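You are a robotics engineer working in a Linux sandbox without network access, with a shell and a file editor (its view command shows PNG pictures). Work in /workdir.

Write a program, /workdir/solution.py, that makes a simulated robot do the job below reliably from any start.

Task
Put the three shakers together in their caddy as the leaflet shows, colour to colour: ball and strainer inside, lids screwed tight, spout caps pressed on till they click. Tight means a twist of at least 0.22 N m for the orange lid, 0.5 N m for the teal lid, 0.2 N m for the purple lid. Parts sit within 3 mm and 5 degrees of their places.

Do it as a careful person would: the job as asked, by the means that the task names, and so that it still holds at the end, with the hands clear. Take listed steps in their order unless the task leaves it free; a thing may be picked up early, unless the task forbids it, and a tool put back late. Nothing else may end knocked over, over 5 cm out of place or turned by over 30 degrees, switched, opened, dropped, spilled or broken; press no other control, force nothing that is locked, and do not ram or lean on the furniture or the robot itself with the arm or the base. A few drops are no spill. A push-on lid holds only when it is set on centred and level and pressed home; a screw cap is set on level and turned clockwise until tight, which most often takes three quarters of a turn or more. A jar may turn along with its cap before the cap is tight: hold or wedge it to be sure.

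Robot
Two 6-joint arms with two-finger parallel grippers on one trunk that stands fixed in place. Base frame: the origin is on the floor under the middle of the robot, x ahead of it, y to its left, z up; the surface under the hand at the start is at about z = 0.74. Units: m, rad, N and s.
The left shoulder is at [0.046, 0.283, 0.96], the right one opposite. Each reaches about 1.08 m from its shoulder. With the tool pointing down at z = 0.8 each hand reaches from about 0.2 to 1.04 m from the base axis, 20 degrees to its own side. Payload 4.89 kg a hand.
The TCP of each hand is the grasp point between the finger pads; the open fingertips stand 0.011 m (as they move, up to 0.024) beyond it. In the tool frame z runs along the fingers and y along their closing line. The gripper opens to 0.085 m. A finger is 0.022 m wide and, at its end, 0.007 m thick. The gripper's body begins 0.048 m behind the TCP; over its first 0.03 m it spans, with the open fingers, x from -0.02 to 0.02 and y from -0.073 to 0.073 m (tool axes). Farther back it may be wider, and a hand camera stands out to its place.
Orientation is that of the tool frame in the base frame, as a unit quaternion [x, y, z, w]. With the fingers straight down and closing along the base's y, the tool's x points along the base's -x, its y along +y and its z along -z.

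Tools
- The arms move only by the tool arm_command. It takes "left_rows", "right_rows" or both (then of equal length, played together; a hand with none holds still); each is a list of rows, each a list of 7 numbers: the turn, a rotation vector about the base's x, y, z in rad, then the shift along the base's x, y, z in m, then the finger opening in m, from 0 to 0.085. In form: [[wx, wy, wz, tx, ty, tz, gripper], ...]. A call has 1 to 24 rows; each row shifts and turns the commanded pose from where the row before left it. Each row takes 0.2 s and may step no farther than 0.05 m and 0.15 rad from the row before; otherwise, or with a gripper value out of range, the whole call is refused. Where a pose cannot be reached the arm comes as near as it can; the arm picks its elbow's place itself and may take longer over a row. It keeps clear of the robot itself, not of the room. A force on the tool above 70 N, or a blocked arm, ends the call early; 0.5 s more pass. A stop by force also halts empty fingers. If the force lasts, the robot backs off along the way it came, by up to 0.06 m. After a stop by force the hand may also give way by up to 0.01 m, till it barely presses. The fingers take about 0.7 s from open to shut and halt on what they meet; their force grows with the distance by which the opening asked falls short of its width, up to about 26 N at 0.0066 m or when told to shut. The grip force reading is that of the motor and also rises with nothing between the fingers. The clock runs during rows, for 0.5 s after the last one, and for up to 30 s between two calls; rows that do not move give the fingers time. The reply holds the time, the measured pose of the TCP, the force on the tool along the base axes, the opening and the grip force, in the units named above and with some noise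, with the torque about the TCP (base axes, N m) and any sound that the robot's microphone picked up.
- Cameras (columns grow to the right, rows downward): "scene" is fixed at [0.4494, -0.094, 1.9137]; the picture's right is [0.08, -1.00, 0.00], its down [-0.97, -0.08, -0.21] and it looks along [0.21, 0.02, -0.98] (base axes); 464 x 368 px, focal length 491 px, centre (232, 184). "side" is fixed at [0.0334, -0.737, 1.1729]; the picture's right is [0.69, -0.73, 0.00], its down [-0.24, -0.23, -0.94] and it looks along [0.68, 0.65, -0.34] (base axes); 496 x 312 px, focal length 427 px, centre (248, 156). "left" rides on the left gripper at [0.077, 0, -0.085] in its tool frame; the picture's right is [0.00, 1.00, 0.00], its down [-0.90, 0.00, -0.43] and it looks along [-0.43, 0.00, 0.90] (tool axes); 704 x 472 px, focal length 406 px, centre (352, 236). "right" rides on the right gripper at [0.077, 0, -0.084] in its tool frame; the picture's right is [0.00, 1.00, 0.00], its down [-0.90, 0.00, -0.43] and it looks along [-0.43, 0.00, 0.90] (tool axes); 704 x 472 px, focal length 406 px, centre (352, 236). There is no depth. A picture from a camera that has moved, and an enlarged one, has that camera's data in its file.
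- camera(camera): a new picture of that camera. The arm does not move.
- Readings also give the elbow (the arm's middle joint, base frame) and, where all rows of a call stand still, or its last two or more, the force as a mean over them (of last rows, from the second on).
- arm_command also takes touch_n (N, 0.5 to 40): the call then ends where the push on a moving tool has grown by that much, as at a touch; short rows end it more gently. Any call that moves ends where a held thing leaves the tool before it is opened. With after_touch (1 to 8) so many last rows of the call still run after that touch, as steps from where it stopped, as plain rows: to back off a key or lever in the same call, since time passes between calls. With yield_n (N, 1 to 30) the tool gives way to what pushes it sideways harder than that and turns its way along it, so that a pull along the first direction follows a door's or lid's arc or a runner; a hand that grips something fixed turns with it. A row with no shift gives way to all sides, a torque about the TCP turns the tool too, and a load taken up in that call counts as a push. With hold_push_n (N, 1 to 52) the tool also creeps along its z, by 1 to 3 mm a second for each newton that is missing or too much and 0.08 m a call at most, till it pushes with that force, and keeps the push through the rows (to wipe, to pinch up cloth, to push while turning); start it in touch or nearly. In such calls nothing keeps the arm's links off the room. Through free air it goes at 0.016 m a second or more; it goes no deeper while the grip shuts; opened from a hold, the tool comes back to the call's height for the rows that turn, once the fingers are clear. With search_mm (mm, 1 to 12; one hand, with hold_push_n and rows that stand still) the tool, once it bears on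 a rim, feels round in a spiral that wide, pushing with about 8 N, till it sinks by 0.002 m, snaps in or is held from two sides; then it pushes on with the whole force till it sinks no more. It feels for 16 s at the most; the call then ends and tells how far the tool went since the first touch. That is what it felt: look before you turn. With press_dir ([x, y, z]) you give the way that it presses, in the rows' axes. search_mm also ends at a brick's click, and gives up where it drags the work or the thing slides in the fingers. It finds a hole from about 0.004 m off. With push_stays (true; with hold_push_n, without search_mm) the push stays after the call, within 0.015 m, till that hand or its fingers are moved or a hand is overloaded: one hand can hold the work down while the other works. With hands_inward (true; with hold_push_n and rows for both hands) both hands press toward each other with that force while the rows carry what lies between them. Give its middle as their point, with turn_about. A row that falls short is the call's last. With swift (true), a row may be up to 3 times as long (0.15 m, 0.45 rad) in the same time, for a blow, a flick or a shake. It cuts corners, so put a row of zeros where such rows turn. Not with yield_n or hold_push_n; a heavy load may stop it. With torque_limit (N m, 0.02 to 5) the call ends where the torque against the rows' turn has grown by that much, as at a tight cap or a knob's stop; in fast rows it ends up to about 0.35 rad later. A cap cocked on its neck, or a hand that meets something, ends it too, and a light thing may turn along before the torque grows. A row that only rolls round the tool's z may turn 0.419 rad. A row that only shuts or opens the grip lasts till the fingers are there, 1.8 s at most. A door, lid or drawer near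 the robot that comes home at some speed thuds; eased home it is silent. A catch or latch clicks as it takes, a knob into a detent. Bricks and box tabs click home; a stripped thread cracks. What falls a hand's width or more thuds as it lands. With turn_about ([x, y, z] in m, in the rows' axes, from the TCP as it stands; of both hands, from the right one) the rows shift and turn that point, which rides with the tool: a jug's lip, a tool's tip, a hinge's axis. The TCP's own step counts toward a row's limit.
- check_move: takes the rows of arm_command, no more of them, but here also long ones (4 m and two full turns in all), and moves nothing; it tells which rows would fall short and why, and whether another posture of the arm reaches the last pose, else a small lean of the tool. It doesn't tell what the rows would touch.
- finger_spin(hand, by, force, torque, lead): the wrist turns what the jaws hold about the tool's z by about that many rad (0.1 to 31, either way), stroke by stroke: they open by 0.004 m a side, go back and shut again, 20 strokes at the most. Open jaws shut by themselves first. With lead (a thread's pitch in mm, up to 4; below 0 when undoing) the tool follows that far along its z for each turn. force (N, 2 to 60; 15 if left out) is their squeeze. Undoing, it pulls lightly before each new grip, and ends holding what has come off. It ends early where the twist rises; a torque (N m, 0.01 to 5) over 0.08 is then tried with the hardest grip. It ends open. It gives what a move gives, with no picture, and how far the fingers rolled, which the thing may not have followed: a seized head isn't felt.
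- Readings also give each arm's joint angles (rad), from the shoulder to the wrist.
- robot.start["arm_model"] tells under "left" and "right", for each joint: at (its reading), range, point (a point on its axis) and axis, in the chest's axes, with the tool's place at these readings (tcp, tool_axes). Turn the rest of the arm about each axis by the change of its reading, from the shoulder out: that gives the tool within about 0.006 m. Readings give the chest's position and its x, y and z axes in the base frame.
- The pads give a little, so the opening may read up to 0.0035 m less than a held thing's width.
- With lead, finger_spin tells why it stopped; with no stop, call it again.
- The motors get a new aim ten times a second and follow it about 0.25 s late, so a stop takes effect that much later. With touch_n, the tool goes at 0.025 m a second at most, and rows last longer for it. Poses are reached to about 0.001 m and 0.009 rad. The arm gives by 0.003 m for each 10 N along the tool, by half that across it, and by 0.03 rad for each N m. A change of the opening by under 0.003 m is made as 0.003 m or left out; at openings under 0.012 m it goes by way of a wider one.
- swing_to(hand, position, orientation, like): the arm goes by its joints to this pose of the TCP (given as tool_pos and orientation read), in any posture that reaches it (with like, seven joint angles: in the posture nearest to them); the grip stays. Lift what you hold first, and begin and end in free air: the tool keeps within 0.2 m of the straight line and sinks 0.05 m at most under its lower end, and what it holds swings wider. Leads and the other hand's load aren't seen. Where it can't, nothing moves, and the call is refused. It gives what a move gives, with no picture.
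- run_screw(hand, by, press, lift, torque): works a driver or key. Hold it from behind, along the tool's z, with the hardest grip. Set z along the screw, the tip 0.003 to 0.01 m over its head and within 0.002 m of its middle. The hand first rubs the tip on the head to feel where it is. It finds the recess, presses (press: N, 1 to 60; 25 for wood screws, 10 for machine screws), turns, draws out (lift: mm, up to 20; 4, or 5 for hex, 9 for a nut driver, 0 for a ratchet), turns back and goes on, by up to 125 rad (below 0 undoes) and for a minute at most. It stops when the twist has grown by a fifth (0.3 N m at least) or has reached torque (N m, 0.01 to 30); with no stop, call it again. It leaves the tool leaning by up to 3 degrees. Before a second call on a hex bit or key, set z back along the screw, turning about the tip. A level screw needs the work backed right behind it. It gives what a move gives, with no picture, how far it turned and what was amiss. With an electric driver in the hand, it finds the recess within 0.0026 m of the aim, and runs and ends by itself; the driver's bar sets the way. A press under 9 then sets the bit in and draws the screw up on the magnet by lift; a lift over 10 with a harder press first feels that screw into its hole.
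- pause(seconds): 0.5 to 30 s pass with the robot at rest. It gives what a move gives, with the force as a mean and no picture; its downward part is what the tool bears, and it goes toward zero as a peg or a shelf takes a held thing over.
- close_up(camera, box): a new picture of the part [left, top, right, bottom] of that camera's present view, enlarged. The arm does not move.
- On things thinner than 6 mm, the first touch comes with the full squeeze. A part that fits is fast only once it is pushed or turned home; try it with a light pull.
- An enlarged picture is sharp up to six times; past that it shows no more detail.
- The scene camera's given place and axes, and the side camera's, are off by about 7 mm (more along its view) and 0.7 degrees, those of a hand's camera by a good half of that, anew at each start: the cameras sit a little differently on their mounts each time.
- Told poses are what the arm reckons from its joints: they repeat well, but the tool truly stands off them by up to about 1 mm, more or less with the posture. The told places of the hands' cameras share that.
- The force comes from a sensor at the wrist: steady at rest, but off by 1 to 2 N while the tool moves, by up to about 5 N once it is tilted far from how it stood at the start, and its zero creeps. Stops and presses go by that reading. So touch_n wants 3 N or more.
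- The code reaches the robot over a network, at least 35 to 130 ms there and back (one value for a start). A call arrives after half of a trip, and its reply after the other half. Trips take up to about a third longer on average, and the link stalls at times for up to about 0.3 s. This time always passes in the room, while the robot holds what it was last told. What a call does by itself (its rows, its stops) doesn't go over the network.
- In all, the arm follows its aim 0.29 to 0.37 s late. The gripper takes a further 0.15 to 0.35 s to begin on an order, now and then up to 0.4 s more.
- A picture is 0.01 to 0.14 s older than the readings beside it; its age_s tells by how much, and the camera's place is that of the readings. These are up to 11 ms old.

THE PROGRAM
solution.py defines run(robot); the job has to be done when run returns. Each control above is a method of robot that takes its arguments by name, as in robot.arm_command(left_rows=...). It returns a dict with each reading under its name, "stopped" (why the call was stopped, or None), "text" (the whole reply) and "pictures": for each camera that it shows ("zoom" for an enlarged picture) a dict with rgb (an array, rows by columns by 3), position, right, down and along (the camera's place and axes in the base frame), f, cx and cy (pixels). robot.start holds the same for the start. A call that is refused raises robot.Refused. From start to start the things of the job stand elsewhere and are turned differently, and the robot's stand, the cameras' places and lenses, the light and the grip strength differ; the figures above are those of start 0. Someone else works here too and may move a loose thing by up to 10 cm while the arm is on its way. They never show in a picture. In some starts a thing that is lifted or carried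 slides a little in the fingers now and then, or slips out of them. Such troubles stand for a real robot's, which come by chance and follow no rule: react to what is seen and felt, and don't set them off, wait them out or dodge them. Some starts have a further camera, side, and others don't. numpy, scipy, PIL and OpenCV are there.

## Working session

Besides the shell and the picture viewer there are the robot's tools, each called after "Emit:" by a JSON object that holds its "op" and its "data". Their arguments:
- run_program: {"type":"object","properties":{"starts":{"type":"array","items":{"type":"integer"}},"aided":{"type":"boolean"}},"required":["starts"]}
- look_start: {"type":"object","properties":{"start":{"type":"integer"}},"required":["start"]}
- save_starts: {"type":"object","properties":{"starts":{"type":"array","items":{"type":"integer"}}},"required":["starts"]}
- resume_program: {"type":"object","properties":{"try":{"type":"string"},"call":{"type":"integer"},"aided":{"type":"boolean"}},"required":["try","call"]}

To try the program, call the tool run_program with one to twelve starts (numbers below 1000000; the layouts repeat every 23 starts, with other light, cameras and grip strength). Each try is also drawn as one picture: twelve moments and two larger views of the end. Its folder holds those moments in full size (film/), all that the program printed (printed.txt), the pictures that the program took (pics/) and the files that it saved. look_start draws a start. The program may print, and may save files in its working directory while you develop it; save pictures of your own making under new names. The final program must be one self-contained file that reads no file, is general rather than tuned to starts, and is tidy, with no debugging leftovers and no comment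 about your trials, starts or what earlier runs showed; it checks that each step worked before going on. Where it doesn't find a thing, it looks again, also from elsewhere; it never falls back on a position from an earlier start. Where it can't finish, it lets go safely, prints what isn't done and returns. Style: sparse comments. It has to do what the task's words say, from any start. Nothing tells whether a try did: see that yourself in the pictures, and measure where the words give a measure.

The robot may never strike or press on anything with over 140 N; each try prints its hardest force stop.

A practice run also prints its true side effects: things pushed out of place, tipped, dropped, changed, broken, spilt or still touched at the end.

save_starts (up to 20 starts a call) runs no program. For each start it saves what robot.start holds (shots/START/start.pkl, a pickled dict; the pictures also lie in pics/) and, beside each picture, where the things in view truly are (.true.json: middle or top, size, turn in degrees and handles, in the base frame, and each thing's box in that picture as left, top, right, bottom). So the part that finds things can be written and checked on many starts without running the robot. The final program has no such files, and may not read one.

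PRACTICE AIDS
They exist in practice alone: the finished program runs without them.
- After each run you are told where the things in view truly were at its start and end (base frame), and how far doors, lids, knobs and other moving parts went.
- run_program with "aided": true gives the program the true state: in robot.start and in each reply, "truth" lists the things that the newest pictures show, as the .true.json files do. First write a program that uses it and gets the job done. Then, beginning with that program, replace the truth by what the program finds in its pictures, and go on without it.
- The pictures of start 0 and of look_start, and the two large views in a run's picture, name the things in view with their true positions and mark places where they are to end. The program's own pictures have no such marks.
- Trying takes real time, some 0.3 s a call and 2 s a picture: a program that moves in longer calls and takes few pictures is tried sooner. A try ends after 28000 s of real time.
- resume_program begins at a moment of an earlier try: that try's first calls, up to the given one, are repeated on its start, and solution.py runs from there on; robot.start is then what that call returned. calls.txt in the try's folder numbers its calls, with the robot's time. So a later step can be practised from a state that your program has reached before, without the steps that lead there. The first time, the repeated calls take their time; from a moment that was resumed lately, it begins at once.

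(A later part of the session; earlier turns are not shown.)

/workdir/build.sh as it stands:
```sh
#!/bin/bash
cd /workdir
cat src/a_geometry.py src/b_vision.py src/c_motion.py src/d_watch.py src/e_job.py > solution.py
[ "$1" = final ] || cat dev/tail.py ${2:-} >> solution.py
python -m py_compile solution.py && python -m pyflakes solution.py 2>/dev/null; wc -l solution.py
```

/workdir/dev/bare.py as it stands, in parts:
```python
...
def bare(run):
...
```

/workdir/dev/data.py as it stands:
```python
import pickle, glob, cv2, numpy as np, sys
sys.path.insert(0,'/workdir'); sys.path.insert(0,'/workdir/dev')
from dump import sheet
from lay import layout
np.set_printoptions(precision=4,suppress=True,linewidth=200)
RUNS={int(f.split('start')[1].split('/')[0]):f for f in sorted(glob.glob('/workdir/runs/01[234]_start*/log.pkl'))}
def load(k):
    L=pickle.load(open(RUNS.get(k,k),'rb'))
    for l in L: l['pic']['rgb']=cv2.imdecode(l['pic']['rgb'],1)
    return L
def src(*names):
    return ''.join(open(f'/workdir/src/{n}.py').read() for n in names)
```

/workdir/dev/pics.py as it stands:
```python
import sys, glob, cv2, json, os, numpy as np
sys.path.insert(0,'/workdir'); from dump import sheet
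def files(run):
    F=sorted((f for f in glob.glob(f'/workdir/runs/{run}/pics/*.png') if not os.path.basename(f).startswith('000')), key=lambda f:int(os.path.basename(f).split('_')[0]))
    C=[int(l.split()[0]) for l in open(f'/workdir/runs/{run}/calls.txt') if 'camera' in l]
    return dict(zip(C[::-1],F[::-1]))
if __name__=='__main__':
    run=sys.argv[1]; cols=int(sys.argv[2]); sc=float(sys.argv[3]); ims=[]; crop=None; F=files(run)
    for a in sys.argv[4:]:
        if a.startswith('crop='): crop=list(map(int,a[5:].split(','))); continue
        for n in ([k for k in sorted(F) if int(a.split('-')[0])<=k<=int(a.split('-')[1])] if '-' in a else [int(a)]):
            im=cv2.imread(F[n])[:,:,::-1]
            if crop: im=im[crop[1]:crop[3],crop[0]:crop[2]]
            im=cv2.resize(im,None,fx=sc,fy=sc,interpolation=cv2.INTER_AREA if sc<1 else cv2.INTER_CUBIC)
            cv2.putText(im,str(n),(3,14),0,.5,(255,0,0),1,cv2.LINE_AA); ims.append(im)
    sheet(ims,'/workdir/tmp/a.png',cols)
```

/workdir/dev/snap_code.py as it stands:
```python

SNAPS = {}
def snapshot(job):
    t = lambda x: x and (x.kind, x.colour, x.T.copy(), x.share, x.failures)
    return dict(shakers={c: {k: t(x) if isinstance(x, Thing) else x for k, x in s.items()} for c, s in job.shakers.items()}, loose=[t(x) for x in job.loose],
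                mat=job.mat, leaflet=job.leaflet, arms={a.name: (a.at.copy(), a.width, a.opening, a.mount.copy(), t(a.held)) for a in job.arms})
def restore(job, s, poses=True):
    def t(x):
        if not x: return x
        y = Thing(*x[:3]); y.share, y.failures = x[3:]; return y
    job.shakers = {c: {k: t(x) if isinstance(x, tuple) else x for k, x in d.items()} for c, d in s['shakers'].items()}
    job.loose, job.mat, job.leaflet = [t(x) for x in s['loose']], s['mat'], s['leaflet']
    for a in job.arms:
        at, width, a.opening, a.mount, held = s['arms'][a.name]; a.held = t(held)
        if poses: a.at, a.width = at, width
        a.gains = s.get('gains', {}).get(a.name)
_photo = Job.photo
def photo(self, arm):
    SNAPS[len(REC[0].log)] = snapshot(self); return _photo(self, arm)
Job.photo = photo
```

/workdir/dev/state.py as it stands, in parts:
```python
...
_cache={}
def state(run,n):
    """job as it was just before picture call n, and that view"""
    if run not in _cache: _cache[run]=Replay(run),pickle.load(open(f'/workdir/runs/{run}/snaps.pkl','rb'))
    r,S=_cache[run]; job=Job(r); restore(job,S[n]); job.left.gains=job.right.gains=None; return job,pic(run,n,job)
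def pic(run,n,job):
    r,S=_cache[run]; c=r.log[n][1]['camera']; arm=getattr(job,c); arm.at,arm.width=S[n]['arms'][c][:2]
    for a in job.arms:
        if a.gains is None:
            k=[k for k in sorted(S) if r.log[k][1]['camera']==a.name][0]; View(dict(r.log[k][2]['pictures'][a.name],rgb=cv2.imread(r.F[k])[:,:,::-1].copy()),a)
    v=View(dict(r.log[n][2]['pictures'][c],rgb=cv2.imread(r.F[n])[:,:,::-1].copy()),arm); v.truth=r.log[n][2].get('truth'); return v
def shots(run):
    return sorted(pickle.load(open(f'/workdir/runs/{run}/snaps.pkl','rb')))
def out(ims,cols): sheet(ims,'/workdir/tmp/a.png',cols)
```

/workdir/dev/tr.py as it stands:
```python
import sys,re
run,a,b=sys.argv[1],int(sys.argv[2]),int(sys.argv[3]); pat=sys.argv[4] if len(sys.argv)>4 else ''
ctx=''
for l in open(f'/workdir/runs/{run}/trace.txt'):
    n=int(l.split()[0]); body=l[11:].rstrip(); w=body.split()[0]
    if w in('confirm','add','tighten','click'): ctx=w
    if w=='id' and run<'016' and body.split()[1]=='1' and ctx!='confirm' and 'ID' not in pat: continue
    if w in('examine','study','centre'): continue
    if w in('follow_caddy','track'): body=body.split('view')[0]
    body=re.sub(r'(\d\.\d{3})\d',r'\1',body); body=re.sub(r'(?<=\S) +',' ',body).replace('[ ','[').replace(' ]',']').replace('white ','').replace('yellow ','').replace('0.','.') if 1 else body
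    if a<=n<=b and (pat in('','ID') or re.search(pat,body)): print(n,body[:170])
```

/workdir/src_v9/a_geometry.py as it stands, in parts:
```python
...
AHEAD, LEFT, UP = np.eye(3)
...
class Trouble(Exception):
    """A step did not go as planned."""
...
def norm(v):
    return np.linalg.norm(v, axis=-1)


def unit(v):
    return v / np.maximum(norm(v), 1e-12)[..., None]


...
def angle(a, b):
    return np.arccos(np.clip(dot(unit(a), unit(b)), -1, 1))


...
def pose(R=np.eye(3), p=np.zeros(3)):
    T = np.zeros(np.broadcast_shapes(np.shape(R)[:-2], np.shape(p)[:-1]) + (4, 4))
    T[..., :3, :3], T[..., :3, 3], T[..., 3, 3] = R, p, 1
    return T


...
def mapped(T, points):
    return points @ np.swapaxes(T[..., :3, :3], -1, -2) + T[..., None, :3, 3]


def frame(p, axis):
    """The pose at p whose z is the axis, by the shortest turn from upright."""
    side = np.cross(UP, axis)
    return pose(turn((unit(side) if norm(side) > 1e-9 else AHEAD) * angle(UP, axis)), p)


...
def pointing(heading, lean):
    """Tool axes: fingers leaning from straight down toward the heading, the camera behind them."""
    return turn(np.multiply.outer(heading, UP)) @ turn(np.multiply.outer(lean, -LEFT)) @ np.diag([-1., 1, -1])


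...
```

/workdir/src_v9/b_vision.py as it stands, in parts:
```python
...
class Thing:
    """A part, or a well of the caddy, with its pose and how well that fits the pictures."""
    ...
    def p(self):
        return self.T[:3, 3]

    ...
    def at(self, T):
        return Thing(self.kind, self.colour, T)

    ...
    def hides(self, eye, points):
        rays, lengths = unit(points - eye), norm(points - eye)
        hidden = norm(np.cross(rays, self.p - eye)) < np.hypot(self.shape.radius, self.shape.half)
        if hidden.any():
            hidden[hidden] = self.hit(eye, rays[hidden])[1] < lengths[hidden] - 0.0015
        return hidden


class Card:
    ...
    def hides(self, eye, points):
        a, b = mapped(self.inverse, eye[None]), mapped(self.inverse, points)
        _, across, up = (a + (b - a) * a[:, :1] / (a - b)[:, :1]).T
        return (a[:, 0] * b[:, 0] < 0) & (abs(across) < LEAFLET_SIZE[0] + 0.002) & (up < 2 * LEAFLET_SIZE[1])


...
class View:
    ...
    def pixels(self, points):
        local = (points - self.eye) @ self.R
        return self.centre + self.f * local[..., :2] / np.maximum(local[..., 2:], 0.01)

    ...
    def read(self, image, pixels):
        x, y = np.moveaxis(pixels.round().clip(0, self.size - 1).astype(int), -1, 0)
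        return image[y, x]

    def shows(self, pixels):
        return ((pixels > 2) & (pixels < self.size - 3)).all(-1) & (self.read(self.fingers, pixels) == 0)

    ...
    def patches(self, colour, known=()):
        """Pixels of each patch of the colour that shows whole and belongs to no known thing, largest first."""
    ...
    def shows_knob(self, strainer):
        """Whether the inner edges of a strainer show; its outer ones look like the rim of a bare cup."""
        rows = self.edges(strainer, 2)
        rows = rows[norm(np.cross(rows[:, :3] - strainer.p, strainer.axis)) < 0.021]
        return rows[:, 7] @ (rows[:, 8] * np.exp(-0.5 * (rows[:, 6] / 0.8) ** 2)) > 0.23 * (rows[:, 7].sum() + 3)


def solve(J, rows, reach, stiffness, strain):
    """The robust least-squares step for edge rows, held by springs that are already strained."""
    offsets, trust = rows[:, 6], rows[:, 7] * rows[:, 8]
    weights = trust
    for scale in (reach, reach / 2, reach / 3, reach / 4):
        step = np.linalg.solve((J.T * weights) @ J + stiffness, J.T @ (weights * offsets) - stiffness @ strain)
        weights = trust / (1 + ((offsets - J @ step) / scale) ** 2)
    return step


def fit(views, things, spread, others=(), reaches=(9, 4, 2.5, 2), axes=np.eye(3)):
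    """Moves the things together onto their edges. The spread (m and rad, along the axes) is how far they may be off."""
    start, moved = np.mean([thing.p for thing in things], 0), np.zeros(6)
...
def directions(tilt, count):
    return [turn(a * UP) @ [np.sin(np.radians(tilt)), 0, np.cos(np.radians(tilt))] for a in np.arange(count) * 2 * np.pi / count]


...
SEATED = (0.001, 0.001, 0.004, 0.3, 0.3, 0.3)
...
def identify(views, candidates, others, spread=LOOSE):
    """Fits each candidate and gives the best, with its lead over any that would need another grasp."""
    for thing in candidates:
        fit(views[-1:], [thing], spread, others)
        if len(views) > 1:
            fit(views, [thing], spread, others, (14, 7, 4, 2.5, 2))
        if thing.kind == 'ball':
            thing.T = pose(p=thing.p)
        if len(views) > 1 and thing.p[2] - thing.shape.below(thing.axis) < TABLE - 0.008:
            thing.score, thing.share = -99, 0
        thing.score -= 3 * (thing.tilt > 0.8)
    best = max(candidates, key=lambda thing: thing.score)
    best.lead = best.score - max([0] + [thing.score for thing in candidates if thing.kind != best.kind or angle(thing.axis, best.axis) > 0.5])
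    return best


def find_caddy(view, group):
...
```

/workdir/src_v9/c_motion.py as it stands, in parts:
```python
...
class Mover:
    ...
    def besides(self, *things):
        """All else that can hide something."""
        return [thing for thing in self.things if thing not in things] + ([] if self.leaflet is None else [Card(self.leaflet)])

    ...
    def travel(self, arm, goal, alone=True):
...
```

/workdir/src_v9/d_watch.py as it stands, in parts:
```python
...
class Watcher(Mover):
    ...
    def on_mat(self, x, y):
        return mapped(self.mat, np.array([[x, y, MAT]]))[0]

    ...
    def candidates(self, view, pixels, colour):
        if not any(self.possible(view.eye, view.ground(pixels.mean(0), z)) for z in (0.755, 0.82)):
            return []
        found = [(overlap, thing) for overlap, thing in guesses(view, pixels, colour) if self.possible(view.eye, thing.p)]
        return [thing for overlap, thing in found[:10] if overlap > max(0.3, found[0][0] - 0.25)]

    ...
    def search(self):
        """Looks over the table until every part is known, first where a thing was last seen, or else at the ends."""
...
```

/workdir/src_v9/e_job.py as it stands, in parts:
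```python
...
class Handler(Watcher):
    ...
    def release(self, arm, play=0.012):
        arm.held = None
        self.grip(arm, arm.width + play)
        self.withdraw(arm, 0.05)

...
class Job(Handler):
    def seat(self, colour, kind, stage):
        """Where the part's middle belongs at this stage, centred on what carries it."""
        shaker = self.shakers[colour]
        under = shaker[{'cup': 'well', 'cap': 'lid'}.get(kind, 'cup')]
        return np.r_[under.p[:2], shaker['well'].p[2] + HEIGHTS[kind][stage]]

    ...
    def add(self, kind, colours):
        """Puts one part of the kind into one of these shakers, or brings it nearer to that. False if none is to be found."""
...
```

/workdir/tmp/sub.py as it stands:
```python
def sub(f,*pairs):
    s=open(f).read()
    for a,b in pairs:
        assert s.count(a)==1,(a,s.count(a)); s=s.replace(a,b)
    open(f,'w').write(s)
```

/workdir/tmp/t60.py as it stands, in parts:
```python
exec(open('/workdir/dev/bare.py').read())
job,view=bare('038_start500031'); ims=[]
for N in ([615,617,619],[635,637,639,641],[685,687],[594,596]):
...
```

```bash
cd /workdir && export OMP_NUM_THREADS=1 && python3 - <<'E'
import sys; sys.path.insert(0,'tmp')
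from sub import sub
sub('src/b_vision.py',
("""        return rows[:, 7] @ (rows[:, 8] * np.exp(-0.5 * (rows[:, 6] / 0.8) ** 2)) > 0.23 * (rows[:, 7].sum() + 3)
""","""        return rows[:, 7] @ (rows[:, 8] * np.exp(-0.5 * (rows[:, 6] / 0.8) ** 2)) > 0.23 * (rows[:, 7].sum() + 3)

    def right_way_round(self, cap, others):
        \"\"\"A vote on the cap's nearer end: the open one is dark inside its rim, the closed one even. 0 if it hardly shows.\"\"\"
        facing = unit(self.eye - cap.p) @ cap.axis
        radii = np.repeat([0.003, 0.006, 0.011], 16)
        points = mapped(cap.T, radii[:, None] * (3 * directions(90, 16)) + np.sign(facing) * cap.shape.half * UP)
        light, seen = self.read(self.light, self.pixels(points)).mean(1), self.shows(self.pixels(points))
        for other in others:
            seen &= ~other.hides(self.eye, points)
        if abs(facing) < 0.2 or seen.mean() < 0.85:
            return 0
        depth = np.percentile(light[seen & (radii > 0.01)], 30) - np.percentile(light[seen & (radii < 0.01)], 15)
        return facing * np.clip((0.2 - depth) / 0.1, -1, 1)
"""),
("""            thing.T = pose(p=thing.p)
        if len(views) > 1 and thing.p[2]""","""            thing.T = pose(p=thing.p)
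        if thing.kind == 'cap' and sum(view.right_way_round(thing, others) for view in views) < 0:
            thing.T = frame(thing.p, -thing.axis)
            fit(views, [thing], spread, others, (2.5, 2))
        if len(views) > 1 and thing.p[2]"""),
("""angle(thing.axis, best.axis) > 0.5])
""","""angle(thing.axis, best.axis) > 0.5])
    if best.kind == 'cap' and sum(view.right_way_round(best, others) for view in views) < 0.4:
        best.lead = 0
"""))
E
cat > tmp/t64.py <<'E'
exec(open('/workdir/dev/bare.py').read())
job,view=bare('038_start500031'); ims=[]
F=files('038_start500031')
for N in ([615,617],[615,617,619],[635,637],[639,641],[644,646],[685,687],[594,596]):
    V=[view(n) for n in N]; v=V[-1]
    px=min(v.patches('teal'),key=lambda p:norm(p.mean(0)-v.centre))
    best=identify(V,job.candidates(v,px,'teal'),[]); print(N,best.axis,round(best.share,2),'lead %.0f'%best.lead,[round(w.right_way_round(best,[]),2) for w in V])
res=[]
for n in sorted(F):
    if n>700:
        v=view(n); P=[p for p in v.patches('teal') if norm(p.mean(0)-v.centre)<30 and len(p)<4000]
        C=P and job.candidates(v,P[0],'teal')
        if C:
            b=identify([v],C,[]); 
            if b.kind=='cap': res.append((n,round(np.degrees(b.tilt)),round(b.share,2),round(float(v.right_way_round(b,[])),2)))
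print(' '.join('%d:%d/%.2f/%.1f'%r for r in res))
E
cat > tmp/t65.py <<'E'
exec(open('/workdir/dev/state.py').read())
import glob,re,os
votes=[]
for run in sys.argv[1:]:
    d='/workdir/runs/'+run
    if not os.path.exists(d+'/snaps.pkl'): continue
    L=open(d+'/trace.txt').read().split('\n'); S=shots(run)
    for i,l in enumerate(L):
        m=re.search(r'study \w+ <(\w+) cap',l)
        if m:
            e=next((x for x in L[i+1:i+12] if re.search(r' = <|!!!',x)),None)
            if not e or '!!!' in e: continue
            a,b=int(l[:5]),int(e[:5]); nxt=[n for n in S if n>b]
            job,_=state(run,nxt[0]); cap=[t for t in job.loose if t.kind=='cap' and t.colour==m.group(1)][0]
            v=[round(float(pic(run,n,job).right_way_round(cap,job.besides(cap))),2) for n in S if a<n<=b]
            if cap.tilt>.6 or sum(v[:2])<.4: print(run,a,cap,round(np.degrees(cap.tilt)),v)
        m=re.search(r'confirm \w+ (\w+) cap',l)
        if m and 'id 1' in L[i+1] and 'True' in L[i+2]:
            n=int(L[i+1][:5]); job,v=state(run,n); c=m.group(1); t=Thing('cap',c,pose(p=job.seat(c,'cap',2))); fit([v],[t],SEATED,job.besides())
            votes.append((round(float(v.right_way_round(t,job.besides())),2),run,n))
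    _cache.clear()
print('confirm',len(votes),sorted(votes)[:5],np.median([v[0] for v in votes]))
E
(python3 tmp/t64.py; python3 tmp/t65.py 022_start259 022_start264 023_start236 023_start241 025_start1018 025_start1023 026_start1013 026_start1025 027_start50006 029_start50008 029_start50013 032_start70018 032_start70023 ) > tmp/o1.txt 2>&1 & python3 tmp/t65.py $(ls runs | grep "^03[3456]_") > tmp/o2.txt 2>&1; wait; cat tmp/o1.txt tmp/o2.txt
```

```text
[615, 617] [0.6847 0.7279 0.0372] 0.73 lead 23 [np.float64(0.63), 0]
[615, 617, 619] [0.6925 0.7208 0.0315] 0.72 lead 37 [np.float64(0.64), 0, np.float64(0.22)]
[635, 637] [ 0.0006  0.0054 -1.    ] 0.74 lead 26 [np.float64(0.77), np.float64(0.77)]
[639, 641] [ 0.0005  0.0244 -0.9997] 0.73 lead 29 [np.float64(0.94), np.float64(0.89)]
[644, 646] [-0.0052  0.0058 -1.    ] 0.72 lead 26 [np.float64(0.77), np.float64(0.57)]
[685, 687] [ 0.008   0.0382 -0.9992] 0.59 lead 13 [np.float64(0.78), np.float64(0.75)]
[594, 596] [ 0.0008 -0.0021  1.    ] 0.72 lead 24 [np.float64(0.77), np.float64(0.77)]
724:176/0.67/0.8 726:179/0.61/0.8 729:179/0.69/0.9 763:176/0.68/0.8 765:179/0.58/0.8 768:179/0.67/0.9 802:177/0.69/0.8 804:179/0.61/0.8 807:178/0.67/0.9 841:177/0.69/0.8 843:179/0.59/0.8 846:177/0.66/0.9 880:176/0.69/0.8 882:179/0.59/0.8 885:178/0.66/0.9 919:176/0.66/0.8 921:179/0.59/0.8 924:178/0.66/0.9 958:176/0.68/0.8 960:179/0.62/0.8 963:179/0.66/0.9 998:176/0.68/0.8 1000:179/0.59/0.8 1003:178/0.67/0.9 1038:177/0.68/0.8 1040:178/0.60/0.8 1043:177/0.67/0.9 1077:176/0.68/0.8 1079:179/0.59/0.8 1082:179/0.67/0.9 1116:176/0.68/0.8 1118:179/0.59/0.8 1121:177/0.66/0.9 1156:177/0.69/0.8 1158:179/0.59/0.8 1161:179/0.66/0.9 1195:177/0.68/0.8 1197:179/0.60/0.8 1200:179/0.67/0.9 1234:176/0.69/0.8 1236:179/0.60/0.8 1239:179/0.66/0.9 1273:176/0.69/0.8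 1275:179/0.61/0.8 1278:177/0.66/0.9 1293:162/0.63/1.0 1297:176/0.69/0.8 1299:179/0.72/0.8 1301:163/0.65/1.0 1303:179/0.73/0.8 1306:179/0.64/0.8 1308:178/0.66/0.6 1311:178/0.67/0.9 1330:177/0.73/0.8 1332:179/0.68/0.8 1335:178/0.58/0.9 1370:176/0.69/0.8 1372:179/0.61/0.8 1375:179/0.68/0.9 1409:176/0.67/0.8 1411:179/0.57/0.8 1414:179/0.66/0.9 1449:176/0.68/0.8 1451:179/0.61/0.8 1454:177/0.67/0.9 1481:89/0.71/0.5 1483:93/0.51/0.3 1485:90/0.67/0.0 1488:89/0.72/0.6 1501:1/0.82/0.8 1503:7/0.78/0.8 1506:0/0.72/0.9
022_start259 584 teal cap 90 [0.49, 0.4]
022_start264 554 teal cap 93 [0.35, 0.46, 0.28]
023_start236 591 teal cap 90 [0.49, 0.42]
023_start241 516 teal cap 92 [0.37, 0.47, 0.3, 0.21]
025_start1018 586 teal cap 92 [0.45, 0.44, 0.0]
025_start1023 572 teal cap 91 [0.37, 0.48, 0.31, 0.22, 0.0]
026_start1013 95 orange cap 88 [-0.34, -0.21, -0.23]
026_start1013 676 orange cap 89 [0.62, 0.0]
026_start1025 100 orange cap 90 [-0.06, 0.0, 0.0, -0.49]
026_start1025 665 orange cap 87 [0.58, 0.21, 0.0, 0.46, 0.64]
027_start50006 535 teal cap 89 [0.27, 0.55]
029_start50008 578 teal cap 91 [0.46, 0.44, 0.0, 0.6, 0.65]
029_start50013 611 teal cap 92 [0.36, 0.48, 0.3, 0.23]
032_start70018 555 teal cap 91 [0.48, 0.41, 0.0, 0.59]
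032_start70023 540 teal cap 92 [0.36, 0.5, 0.32, 0.23, 0.0, 0.79]
confirm 39 [(0.31, '027_start50006', 510), (0.31, '027_start50006', 535), (0.31, '027_start50006', 579), (0.31, '032_start70023', 500), (0.31, '032_start70023', 540)] 0.33
034_start299995 615 teal cap 90 [0.5, 0.41]
034_start300000 520 teal cap 92 [0.36, 0.5, 0.31, 0.24]
confirm 117 [(0.29, '033_start70025', 545), (0.29, '035_start300002', 510), (0.3, '033_start70020', 496), (0.3, '033_start70020', 521), (0.3, '033_start70024', 569)] 0.33
```

```bash
cd /workdir && export OMP_NUM_THREADS=1 && python3 dev/tr.py 026_start1013 90 135 | cut -c1-130 | head -20; python3 dev/pics.py 026_start1013 4 1.0 crop=232,136,472,336 96-106; cp tmp/a.png tmp/b.png; python3 dev/pics.py 026_start1025 4 1.0 crop=232,136,472,336 101-111; python3 -c "
import cv2,numpy as np
a,b=cv2.imread('tmp/b.png'),cv2.imread('tmp/a.png'); w=max(a.shape[1],b.shape[1]); cv2.imwrite('tmp/a.png',np.vstack([np.pad(x,((0,0),(0,w-x.shape[1]),(0,0))) for x in (a,b)]))"
```

```text
93       STOP stopped in row 9 (right hand): the force on the tool changed by as much as was asked; the commanded pose now l
95  pick left <orange cap [.389 -.391 .752] tilt 9.1 sh .00 err [.8 -.1 -.7] ttilt 87>
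102      id 2 <orange cap [.389 -.391 .752] tilt 87.5 sh .66 err [.7 -.7 -.2] ttilt 87> lead 4
104      id 3 <orange cap [.389 -.391 .752] tilt 87.7 sh .68 err [.7 -.8 -.2] ttilt 87> lead 10
104      = <orange cap [.389 -.391 .752] tilt 87.7 sh .68 err [.7 -.8 -.2] ttilt 87>
104    nudge left <orange cap [.389 -.391 .752] tilt 87.7 sh .68 err [.7 -.8 -.2] ttilt 87>
108         STOP stopped in row 8 (left hand): the force on the tool changed by as much as was asked; the commanded pose now li
111    !!! there is no room to grasp the orange cap
111  === flipped
111  add cup [orange, teal, purple]
111    pick left <purple cup [.490 .103 .795] tilt .3 sh .78 err [-.6 .2 .1] ttilt 0>
116        id 2 <purple cup [.491 .102 .795] tilt .5 sh .68 err [.6 -.3 .] ttilt 0> lead 67
116        = <purple cup [.491 .102 .795] tilt .5 sh .68 err [.6 -.3 .] ttilt 0>
122      forget <purple cup [.491 .102 .795] tilt .0 sh .68 err [.6 -.5 -.] ttilt 0>
123    aim left purple
125        -> <purple cup [.680 -.066 .869] tilt .3 sh .77 err [.1 -.5 .3] ttilt 0>
125      track 
125        -> True
125      -> True
125    lower left purple
```

View /workdir/tmp/a.png

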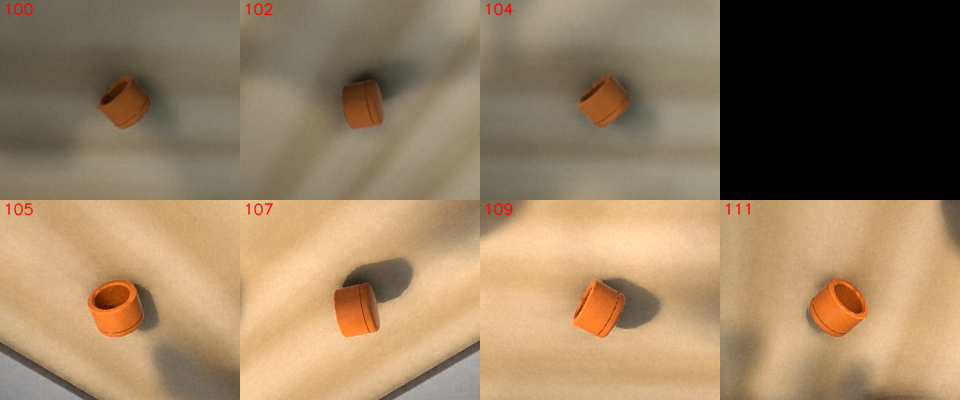

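```bash
cd /workdir && export OMP_NUM_THREADS=1 && cat > tmp/t66.py <<'E'
exec(open('/workdir/dev/state.py').read())
ims=[]
for run,N in (('026_start1013',[100,102,104]),('026_start1025',[105,107,109,111])):
    job,_=state(run,N[-1]); V=[pic(run,n,job) for n in N]; v=V[-1]
    px=min(v.patches('orange'),key=lambda p:norm(p.mean(0)-v.centre))
    best=identify(V,job.candidates(v,px,'orange'),[]); print(run,best.p,best.axis,best.share,best.lead)
    for w in V:
        facing = unit(w.eye - best.p) @ best.axis; radii = np.repeat([0.003, 0.006, 0.011], 16)
        points = mapped(best.T, radii[:, None] * (3 * directions(90, 16)) + np.sign(facing) * best.shape.half * UP); L=w.read(w.light,w.pixels(points))
        print('  facing %.2f'%facing,'depth',[round(float(np.percentile(l[32:],30)-np.percentile(l[:32],15)),2) for l in (L.mean(1),*L.T)],'vote %.2f'%w.right_way_round(best,[]))
        c=w.pixels(best.p).astype(int); im=cv2.resize(w.image.astype(np.uint8)[c[1]-34:c[1]+34,c[0]-34:c[0]+34],None,fx=4,fy=4,interpolation=cv2.INTER_CUBIC)
        for q in ((w.pixels(points)-c+34.5)*4).astype(int): cv2.circle(im,tuple(q.tolist()),1,(0,255,255))
        ims.append(im)
out(ims,4)
E
python3 tmp/t66.py
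```

```text
026_start1013 [ 0.3897 -0.3918  0.7528] [0.7542 0.6554 0.0409] 0.6762623385805168 31.115872947670525
  facing -0.33 depth [0.72, 0.52, 0.63, 0.95] vote 0.33
  facing 0.20 depth [-0.15, -0.15, -0.13, -0.14] vote 0.20
  facing -0.23 depth [0.64, 0.33, 0.54, 1.0] vote 0.23
026_start1025 [ 0.4015 -0.2778  0.7534] [ 0.4914  0.8709 -0.0012] 0.718421672680064 50.46214575618446
  facing -0.63 depth [0.68, 0.44, 0.59, 0.97] vote 0.63
  facing 0.18 depth [-0.23, -0.17, -0.23, -0.24] vote 0.00
  facing -0.17 depth [0.58, 0.24, 0.48, 1.02] vote 0.00
  facing -0.51 depth [0.49, 0.27, 0.39, 0.8] vote 0.51
```

View /workdir/tmp/a.png

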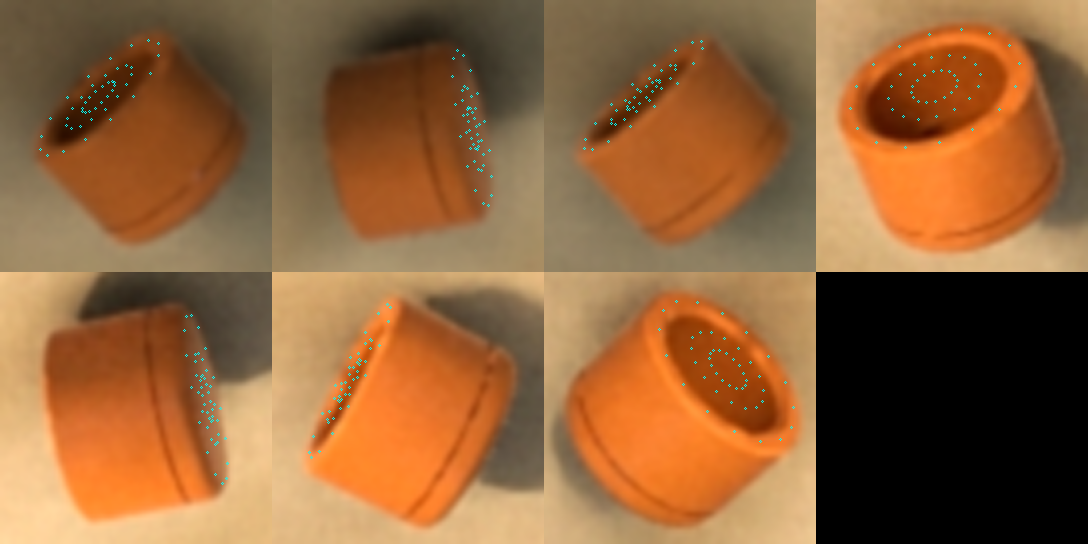

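```bash
cd /workdir && export OMP_NUM_THREADS=1 && python3 dev/pics.py 038_start500025 6 0.36 185-305
```

```text
(no output)
```

View /workdir/tmp/a.png

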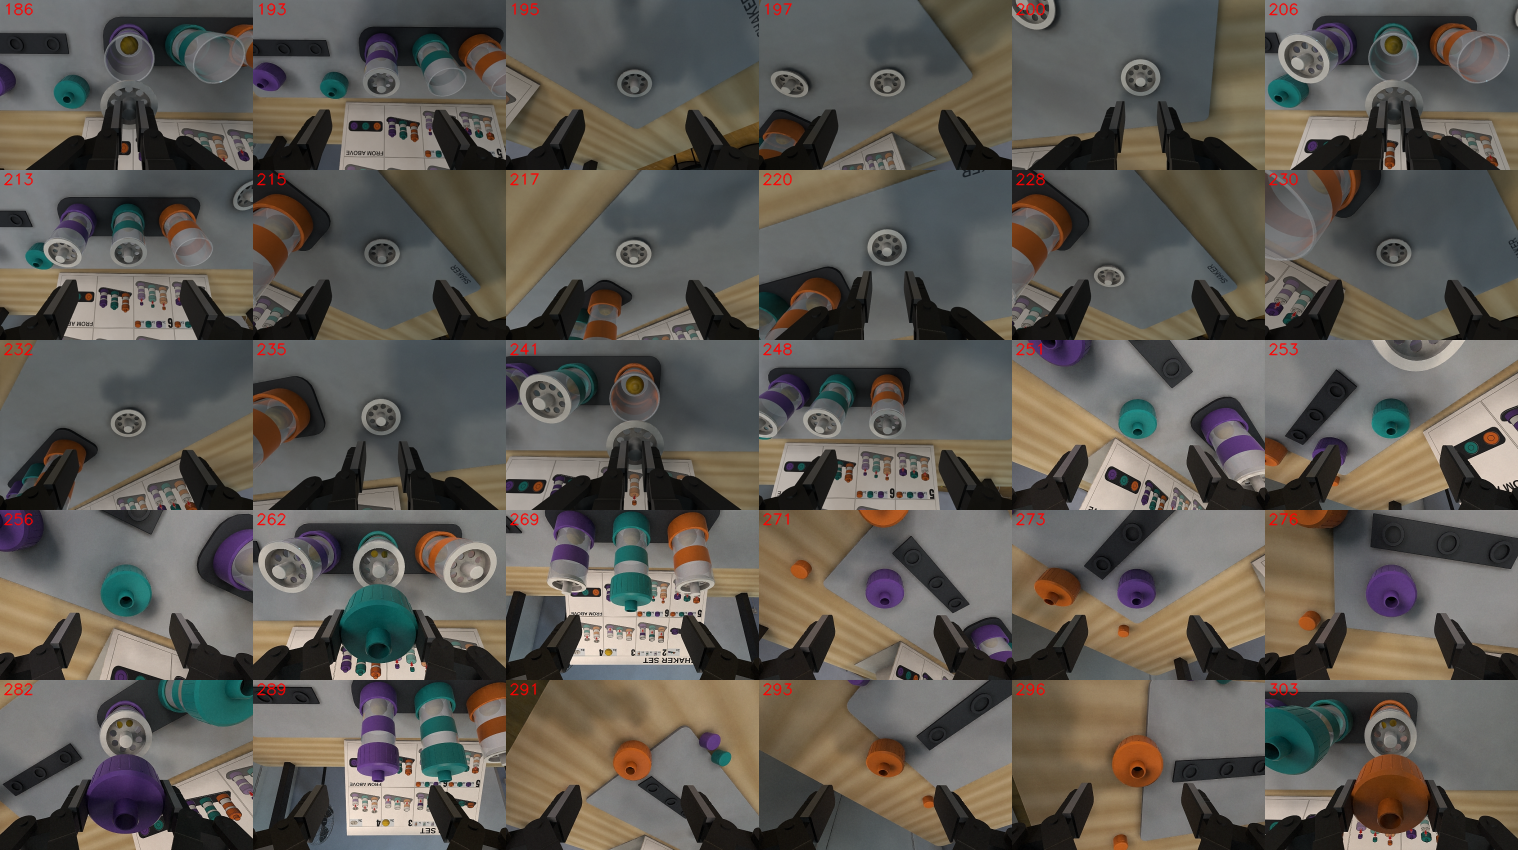

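```bash
cd /workdir && ls dev; cat > dev/drop.py <<'E'

_pick, DROPPED = Job.pick, set()
def pick(self, arm, thing):
    _pick(self, arm, thing)
    if thing.kind == 'cap' and thing.colour not in DROPPED:
        DROPPED.add(thing.colour); k = len(DROPPED)
        spots = [self.on_mat(x, y * arm.side) for x in (0.0, -0.07, 0.06) for y in (0.24, 0.3, 0.2, 0.36)]
        spot = max(spots, key=lambda p: min([0.1] + [norm((t.p - p)[:2]) for t in self.things]))
        self.travel(arm, pose(pointing(0.5 * k, np.radians((35, -50, 45)[k - 1])), spot + UP * (0.06, 0.1, 0.085)[k - 1]))
        self.last_seen = arm.at[:3, 3]
        self.release(arm, 0.03)
        raise Trouble('test drop')
Job.pick = pick
E
./build.sh dev dev/drop.py
```

```text
ba.py
bare.py
cal0.py
cal1.py
cal2.npy
collect_tail.py
cols.py
data.py
dazzle.py
det.pkl
det0.py
det1.py
det1r.py
dims.py
lay.py
lg.py
meas.py
mkresume.py
mksnap.py
mock.py
mounts.pkl
mounts_ba.pkl
overlay.py
pics.py
pv.py
replay.py
show.py
snap_code.py
state.py
t1.py
t2.py
t3.py
t4.py
t5.py
t_cal.py
t_kin.py
tail.py
tr.py
v0.py
vis.py
1710 solution.py
```

Emit:
{"op": "run_program", "data": {"starts": [500031,500028,500022,500024,500026,500027]}}

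```text
start 500031: the program ran to its end; ended at 1609 s after 773 calls; force stops 0; side effects: none; picture: runs/039_start500031/film.png
truly, at the start (base frame, m): shaker caddy middle [0.695, -0.02, 0.766], turned -90.0 degrees; orange shaker cup middle [0.734, 0.261, 0.803], turned 83.0 degrees; mixing ball middle [0.6, -0.396, 0.763], turned -45.0 degrees; white strainer middle [0.568, 0.08, 0.757], turned 24.0 degrees; teal shaker cup middle [0.788, 0.344, 0.803], turned 93.0 degrees; mixing ball middle [0.616, -0.174, 0.763], turned 104.0 degrees; white strainer middle [0.664, 0.355, 0.759], turned -142.0 degrees; purple shaker cup middle [0.738, 0.493, 0.795], turned 176.0 degrees; mixing ball middle [0.806, -0.119, 0.763], turned 52.0 degrees; white strainer middle [0.576, 0.155, 0.759], turned 178.0 degrees; orange lid middle [0.826, -0.454, 0.768], turned -127.0 degrees; orange spout cap middle [0.61, -0.106, 0.757], turned 69.0 degrees; teal lid middle [0.788, -0.225, 0.77], turned -90.0 degrees; teal spout cap middle [0.556, -0.227, 0.753], turned 81.0 degrees; purple lid middle [0.68, -0.528, 0.762], turned -72.0 degrees; purple spout cap middle [0.448, -0.187, 0.749], turned 53.0 degrees
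truly, at the end (base frame, m): shaker caddy middle [0.696, -0.02, 0.766], turned -90.0 degrees; orange shaker cup middle [0.696, 0.076, 0.809], turned -77.0 degrees; mixing ball middle [0.694, -0.025, 0.773], turned -174.0 degrees; white strainer middle [0.696, 0.076, 0.867], turned -95.0 degrees; teal shaker cup middle [0.696, -0.019, 0.809], turned -47.0 degrees; mixing ball middle [0.697, 0.077, 0.773], turned -41.0 degrees; white strainer middle [0.696, -0.02, 0.867], turned 72.0 degrees; purple shaker cup middle [0.696, -0.114, 0.809], turned 12.0 degrees; mixing ball middle [0.7, -0.109, 0.773], turned -136.0 degrees; white strainer middle [0.695, -0.114, 0.867], turned 57.0 degrees; orange lid middle [0.697, 0.076, 0.874], turned -116.0 degrees; orange spout cap middle [0.697, 0.076, 0.893], turned 170.0 degrees; teal lid middle [0.696, -0.019, 0.875], turned -66.0 degrees; teal spout cap middle [0.696, -0.019, 0.893], turned 25.0 degrees; purple lid middle [0.696, -0.114, 0.874], turned -22.0 degrees; purple spout cap middle [0.696, -0.114, 0.893], turned 139.0 degrees
the left arm stopped in row 15 (left hand): the held thing left the tool; the commanded pose is now the measured one
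test drop
test drop
test drop
the fingers missed the orange cap
the orange cap is not where it was
orange shaker: done, lid tight at 0.86 N m
teal shaker: done, lid tight at 0.93 N m
purple shaker: done, lid tight at 0.60 N m
[sim 1609 s, calls 774, pictures 180, real 2118 s, cpu 318 s]

start 500028: the program ran to its end; ended at 1450 s after 711 calls; force stops 0; side effects: none; picture: runs/039_start500028/film.png
truly, at the start (base frame, m): shaker caddy middle [0.638, -0.121, 0.766], turned -89.0 degrees; orange shaker cup middle [0.546, -0.115, 0.803], turned 148.0 degrees; mixing ball middle [0.578, -0.43, 0.763], turned 39.0 degrees; white strainer middle [0.502, 0.211, 0.756], turned -98.0 degrees; teal shaker cup middle [0.823, 0.242, 0.795], turned 159.0 degrees; mixing ball middle [0.79, -0.404, 0.763], turned 23.0 degrees; white strainer middle [0.441, -0.004, 0.751], turned -1.0 degrees; purple shaker cup middle [0.668, 0.104, 0.803], turned 27.0 degrees; mixing ball middle [0.537, -0.274, 0.763], turned -70.0 degrees; white strainer middle [0.708, 0.289, 0.759], turned -170.0 degrees; orange lid middle [0.506, -0.435, 0.768], turned -92.0 degrees; orange spout cap middle [0.894, -0.529, 0.749], turned -172.0 degrees; teal lid middle [0.738, -0.309, 0.77], turned 116.0 degrees; teal spout cap middle [0.724, -0.417, 0.757], turned 17.0 degrees; purple lid middle [0.58, -0.627, 0.762], turned 73.0 degrees; purple spout cap middle [0.722, -0.147, 0.757], turned -142.0 degrees
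truly, at the end (base frame, m): shaker caddy middle [0.639, -0.121, 0.766], turned -90.0 degrees; orange shaker cup middle [0.638, -0.026, 0.809], turned 51.0 degrees; mixing ball middle [0.64, -0.22, 0.773], turned -98.0 degrees; white strainer middle [0.638, -0.027, 0.867], turned 115.0 degrees; teal shaker cup middle [0.64, -0.121, 0.809], turned -15.0 degrees; mixing ball middle [0.641, -0.032, 0.773], turned -118.0 degrees; white strainer middle [0.639, -0.216, 0.867], turned -102.0 degrees; purple shaker cup middle [0.639, -0.216, 0.809], turned -90.0 degrees; mixing ball middle [0.642, -0.127, 0.773], turned 115.0 degrees; white strainer middle [0.64, -0.12, 0.867], turned 45.0 degrees; orange lid middle [0.638, -0.026, 0.874], turned -90.0 degrees; orange spout cap middle [0.638, -0.026, 0.893], turned 109.0 degrees; teal lid middle [0.64, -0.121, 0.875], turned 132.0 degrees; teal spout cap middle [0.64, -0.121, 0.893], turned 50.0 degrees; purple lid middle [0.639, -0.216, 0.874], turned 101.0 degrees; purple spout cap middle [0.639, -0.216, 0.893], turned -110.0 degrees
the fingers missed the white strainer
the white strainer is not where it was
test drop
test drop
test drop
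orange shaker: done, lid tight at 0.73 N m
teal shaker: done, lid tight at 0.88 N m
purple shaker: done, lid tight at 0.60 N m
[sim 1450 s, calls 712, pictures 164, real 1963 s, cpu 298 s]

start 500022: the program ran to its end; ended at 1358 s after 688 calls; force stops 0; side effects: none; picture: runs/039_start500022/film.png
truly, at the start (base frame, m): shaker caddy middle [0.584, -0.152, 0.766], turned -91.0 degrees; orange shaker cup middle [0.584, 0.24, 0.803], turned 74.0 degrees; mixing ball middle [0.518, -0.389, 0.763], turned -104.0 degrees; white strainer middle [0.525, 0.047, 0.759], turned -55.0 degrees; teal shaker cup middle [0.672, 0.253, 0.803], turned 156.0 degrees; mixing ball middle [0.709, -0.412, 0.763], turned -115.0 degrees; white strainer middle [0.42, -0.027, 0.751], turned -173.0 degrees; purple shaker cup middle [0.658, 0.088, 0.803], turned -53.0 degrees; mixing ball middle [0.63, -0.415, 0.763], turned 120.0 degrees; white strainer middle [0.512, 0.154, 0.759], turned 110.0 degrees; orange lid middle [0.657, -0.49, 0.77], turned -154.0 degrees; orange spout cap middle [0.664, -0.235, 0.757], turned 87.0 degrees; teal lid middle [0.766, -0.52, 0.762], turned -144.0 degrees; teal spout cap middle [0.676, -0.337, 0.757], turned -128.0 degrees; purple lid middle [0.493, -0.661, 0.762], turned -176.0 degrees; purple spout cap middle [0.538, -0.327, 0.757], turned -169.0 degrees
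truly, at the end (base frame, m): shaker caddy middle [0.585, -0.152, 0.766], turned -91.0 degrees; orange shaker cup middle [0.588, -0.058, 0.809], turned -50.0 degrees; mixing ball middle [0.585, -0.24, 0.773], turned 106.0 degrees; white strainer middle [0.588, -0.058, 0.867], turned -163.0 degrees; teal shaker cup middle [0.585, -0.151, 0.809], turned -17.0 degrees; mixing ball middle [0.591, -0.151, 0.773], turned 87.0 degrees; white strainer middle [0.583, -0.246, 0.867], turned 93.0 degrees; purple shaker cup middle [0.583, -0.247, 0.809], turned -166.0 degrees; mixing ball middle [0.589, -0.06, 0.773], turned 1.0 degrees; white strainer middle [0.584, -0.15, 0.867], turned -18.0 degrees; orange lid middle [0.588, -0.058, 0.874], turned -144.0 degrees; orange spout cap middle [0.588, -0.058, 0.893], turned 40.0 degrees; teal lid middle [0.585, -0.151, 0.875], turned -106.0 degrees; teal spout cap middle [0.585, -0.151, 0.893], turned -76.0 degrees; purple lid middle [0.583, -0.247, 0.874], turned -143.0 degrees; purple spout cap middle [0.583, -0.247, 0.893], turned -180.0 degrees
test drop
test drop
test drop
orange shaker: done, lid tight at 0.65 N m
teal shaker: done, lid tight at 0.90 N m
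purple shaker: done, lid tight at 0.71 N m
[sim 1358 s, calls 689, pictures 160, real 1827 s, cpu 280 s]

start 500024: the program ran to its end; ended at 1479 s after 719 calls; force stops 0; side effects: none; picture: runs/039_start500024/film.png
truly, at the start (base frame, m): shaker caddy middle [0.595, -0.07, 0.766], turned -90.0 degrees; orange shaker cup middle [0.637, 0.304, 0.803], turned -15.0 degrees; mixing ball middle [0.676, -0.032, 0.763], turned 133.0 degrees; white strainer middle [0.529, 0.115, 0.759], turned -166.0 degrees; teal shaker cup middle [0.523, 0.436, 0.795], turned 137.0 degrees; mixing ball middle [0.585, -0.451, 0.767], turned -57.0 degrees; white strainer middle [0.477, -0.049, 0.759], turned -126.0 degrees; purple shaker cup middle [0.66, 0.118, 0.803], turned 104.0 degrees; mixing ball middle [0.541, -0.248, 0.763], turned 91.0 degrees; white strainer middle [0.529, 0.31, 0.759], turned 14.0 degrees; orange lid middle [0.734, -0.525, 0.767], turned -171.0 degrees; orange spout cap middle [0.755, -0.394, 0.753], turned -44.0 degrees; teal lid middle [0.688, -0.275, 0.77], turned -90.0 degrees; teal spout cap middle [0.55, -0.355, 0.757], turned 12.0 degrees; purple lid middle [0.397, -0.261, 0.762], turned 88.0 degrees; purple spout cap middle [0.601, -0.241, 0.757], turned 96.0 degrees
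truly, at the end (base frame, m): shaker caddy middle [0.597, -0.07, 0.766], turned -90.0 degrees; orange shaker cup middle [0.598, 0.025, 0.809], turned 179.0 degrees; mixing ball middle [0.592, -0.163, 0.773], turned 22.0 degrees; white strainer middle [0.597, -0.07, 0.867], turned 43.0 degrees; teal shaker cup middle [0.597, -0.07, 0.809], turned -47.0 degrees; mixing ball middle [0.591, -0.068, 0.773], turned 140.0 degrees; white strainer middle [0.598, 0.025, 0.867], turned 138.0 degrees; purple shaker cup middle [0.598, -0.165, 0.809], turned -44.0 degrees; mixing ball middle [0.603, 0.03, 0.773], turned -74.0 degrees; white strainer middle [0.598, -0.164, 0.867], turned -114.0 degrees; orange lid middle [0.598, 0.025, 0.874], turned -126.0 degrees; orange spout cap middle [0.598, 0.025, 0.893], turned 105.0 degrees; teal lid middle [0.597, -0.07, 0.875], turned -98.0 degrees; teal spout cap middle [0.597, -0.07, 0.893], turned 42.0 degrees; purple lid middle [0.598, -0.165, 0.874], turned 96.0 degrees; purple spout cap middle [0.598, -0.165, 0.893], turned -65.0 degrees
test drop
test drop
test drop
orange shaker: done, lid tight at 0.63 N m
teal shaker: done, lid tight at 0.70 N m
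purple shaker: done, lid tight at 0.75 N m
[sim 1479 s, calls 720, pictures 166, real 1963 s, cpu 316 s]

start 500026: the program ran to its end; ended at 1511 s after 744 calls; force stops 0; side effects: none; picture: runs/039_start500026/film.png
truly, at the start (base frame, m): shaker caddy middle [0.595, -0.02, 0.766], turned -90.0 degrees; orange shaker cup middle [0.771, 0.238, 0.799], turned 9.0 degrees; mixing ball middle [0.622, -0.205, 0.763], turned -173.0 degrees; white strainer middle [0.614, 0.415, 0.758], turned -55.0 degrees; teal shaker cup middle [0.841, 0.259, 0.795], turned -65.0 degrees; mixing ball middle [0.511, -0.163, 0.763], turned -62.0 degrees; white strainer middle [0.466, 0.224, 0.757], turned 90.0 degrees; purple shaker cup middle [0.693, 0.072, 0.803], turned 83.0 degrees; mixing ball middle [0.613, -0.468, 0.755], turned -66.0 degrees; white strainer middle [0.652, 0.234, 0.759], turned -96.0 degrees; orange lid middle [0.677, -0.339, 0.77], turned -141.0 degrees; orange spout cap middle [0.43, -0.198, 0.749], turned -142.0 degrees; teal lid middle [0.804, -0.48, 0.762], turned -65.0 degrees; teal spout cap middle [0.532, -0.468, 0.753], turned 174.0 degrees; purple lid middle [0.882, -0.359, 0.762], turned 84.0 degrees; purple spout cap middle [0.754, -0.301, 0.754], turned -97.0 degrees
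truly, at the end (base frame, m): shaker caddy middle [0.595, -0.02, 0.766], turned -90.0 degrees; orange shaker cup middle [0.594, 0.076, 0.809], turned -139.0 degrees; mixing ball middle [0.596, -0.107, 0.773], turned -29.0 degrees; white strainer middle [0.594, 0.076, 0.867], turned 152.0 degrees; teal shaker cup middle [0.596, -0.019, 0.809], turned 122.0 degrees; mixing ball middle [0.592, -0.016, 0.773], turned 157.0 degrees; white strainer middle [0.597, -0.02, 0.867], turned -35.0 degrees; purple shaker cup middle [0.596, -0.114, 0.809], turned -35.0 degrees; mixing ball middle [0.598, 0.079, 0.773], turned -137.0 degrees; white strainer middle [0.596, -0.114, 0.867], turned 134.0 degrees; orange lid middle [0.594, 0.076, 0.874], turned -121.0 degrees; orange spout cap middle [0.594, 0.076, 0.893], turned -172.0 degrees; teal lid middle [0.596, -0.019, 0.875], turned -29.0 degrees; teal spout cap middle [0.596, -0.019, 0.893], turned -61.0 degrees; purple lid middle [0.596, -0.114, 0.874], turned 83.0 degrees; purple spout cap middle [0.596, -0.114, 0.893], turned -56.0 degrees
test drop
test drop
test drop
orange shaker: done, lid tight at 0.69 N m
teal shaker: done, lid tight at 0.88 N m
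purple shaker: done, lid tight at 0.66 N m
[sim 1511 s, calls 745, pictures 179, real 2053 s, cpu 305 s]

start 500027: the program ran to its end; ended at 1387 s after 701 calls; force stops 0; side effects: none; picture: runs/039_start500027/film.png
truly, at the start (base frame, m): shaker caddy middle [0.582, -0.126, 0.766], turned -90.0 degrees; orange shaker cup middle [0.516, 0.385, 0.795], turned 22.0 degrees; mixing ball middle [0.769, -0.561, 0.755], turned -134.0 degrees; white strainer middle [0.872, 0.159, 0.751], turned 46.0 degrees; teal shaker cup middle [0.499, 0.061, 0.803], turned 93.0 degrees; mixing ball middle [0.543, -0.616, 0.755], turned -105.0 degrees; white strainer middle [0.466, 0.303, 0.759], turned 84.0 degrees; purple shaker cup middle [0.558, 0.162, 0.803], turned -112.0 degrees; mixing ball middle [0.659, -0.211, 0.763], turned 147.0 degrees; white strainer middle [0.451, 0.136, 0.757], turned 84.0 degrees; orange lid middle [0.608, -0.638, 0.762], turned -12.0 degrees; orange spout cap middle [0.524, -0.39, 0.757], turned -63.0 degrees; teal lid middle [0.67, -0.408, 0.77], turned -54.0 degrees; teal spout cap middle [0.477, -0.437, 0.757], turned 172.0 degrees; purple lid middle [0.488, -0.309, 0.77], turned 3.0 degrees; purple spout cap middle [0.463, -0.184, 0.757], turned 133.0 degrees
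truly, at the end (base frame, m): shaker caddy middle [0.583, -0.126, 0.766], turned -90.0 degrees; orange shaker cup middle [0.584, -0.031, 0.809], turned -154.0 degrees; mixing ball middle [0.586, -0.037, 0.773], turned 87.0 degrees; white strainer middle [0.583, -0.125, 0.867], turned -90.0 degrees; teal shaker cup middle [0.584, -0.125, 0.809], turned -48.0 degrees; mixing ball middle [0.582, -0.124, 0.773], turned 127.0 degrees; white strainer middle [0.584, -0.221, 0.867], turned -46.0 degrees; purple shaker cup middle [0.584, -0.22, 0.809], turned 129.0 degrees; mixing ball middle [0.585, -0.227, 0.773], turned -53.0 degrees; white strainer middle [0.584, -0.032, 0.867], turned -26.0 degrees; orange lid middle [0.584, -0.031, 0.874], turned 37.0 degrees; orange spout cap middle [0.584, -0.031, 0.893], turned -64.0 degrees; teal lid middle [0.584, -0.125, 0.875], turned -53.0 degrees; teal spout cap middle [0.584, -0.125, 0.893], turned -50.0 degrees; purple lid middle [0.584, -0.22, 0.874], turned 19.0 degrees; purple spout cap middle [0.584, -0.22, 0.893], turned -33.0 degrees
test drop
test drop
test drop
orange shaker: done, lid tight at 0.62 N m
teal shaker: done, lid tight at 0.90 N m
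purple shaker: done, lid tight at 0.74 N m
[sim 1387 s, calls 702, pictures 163, real 1929 s, cpu 286 s]
```

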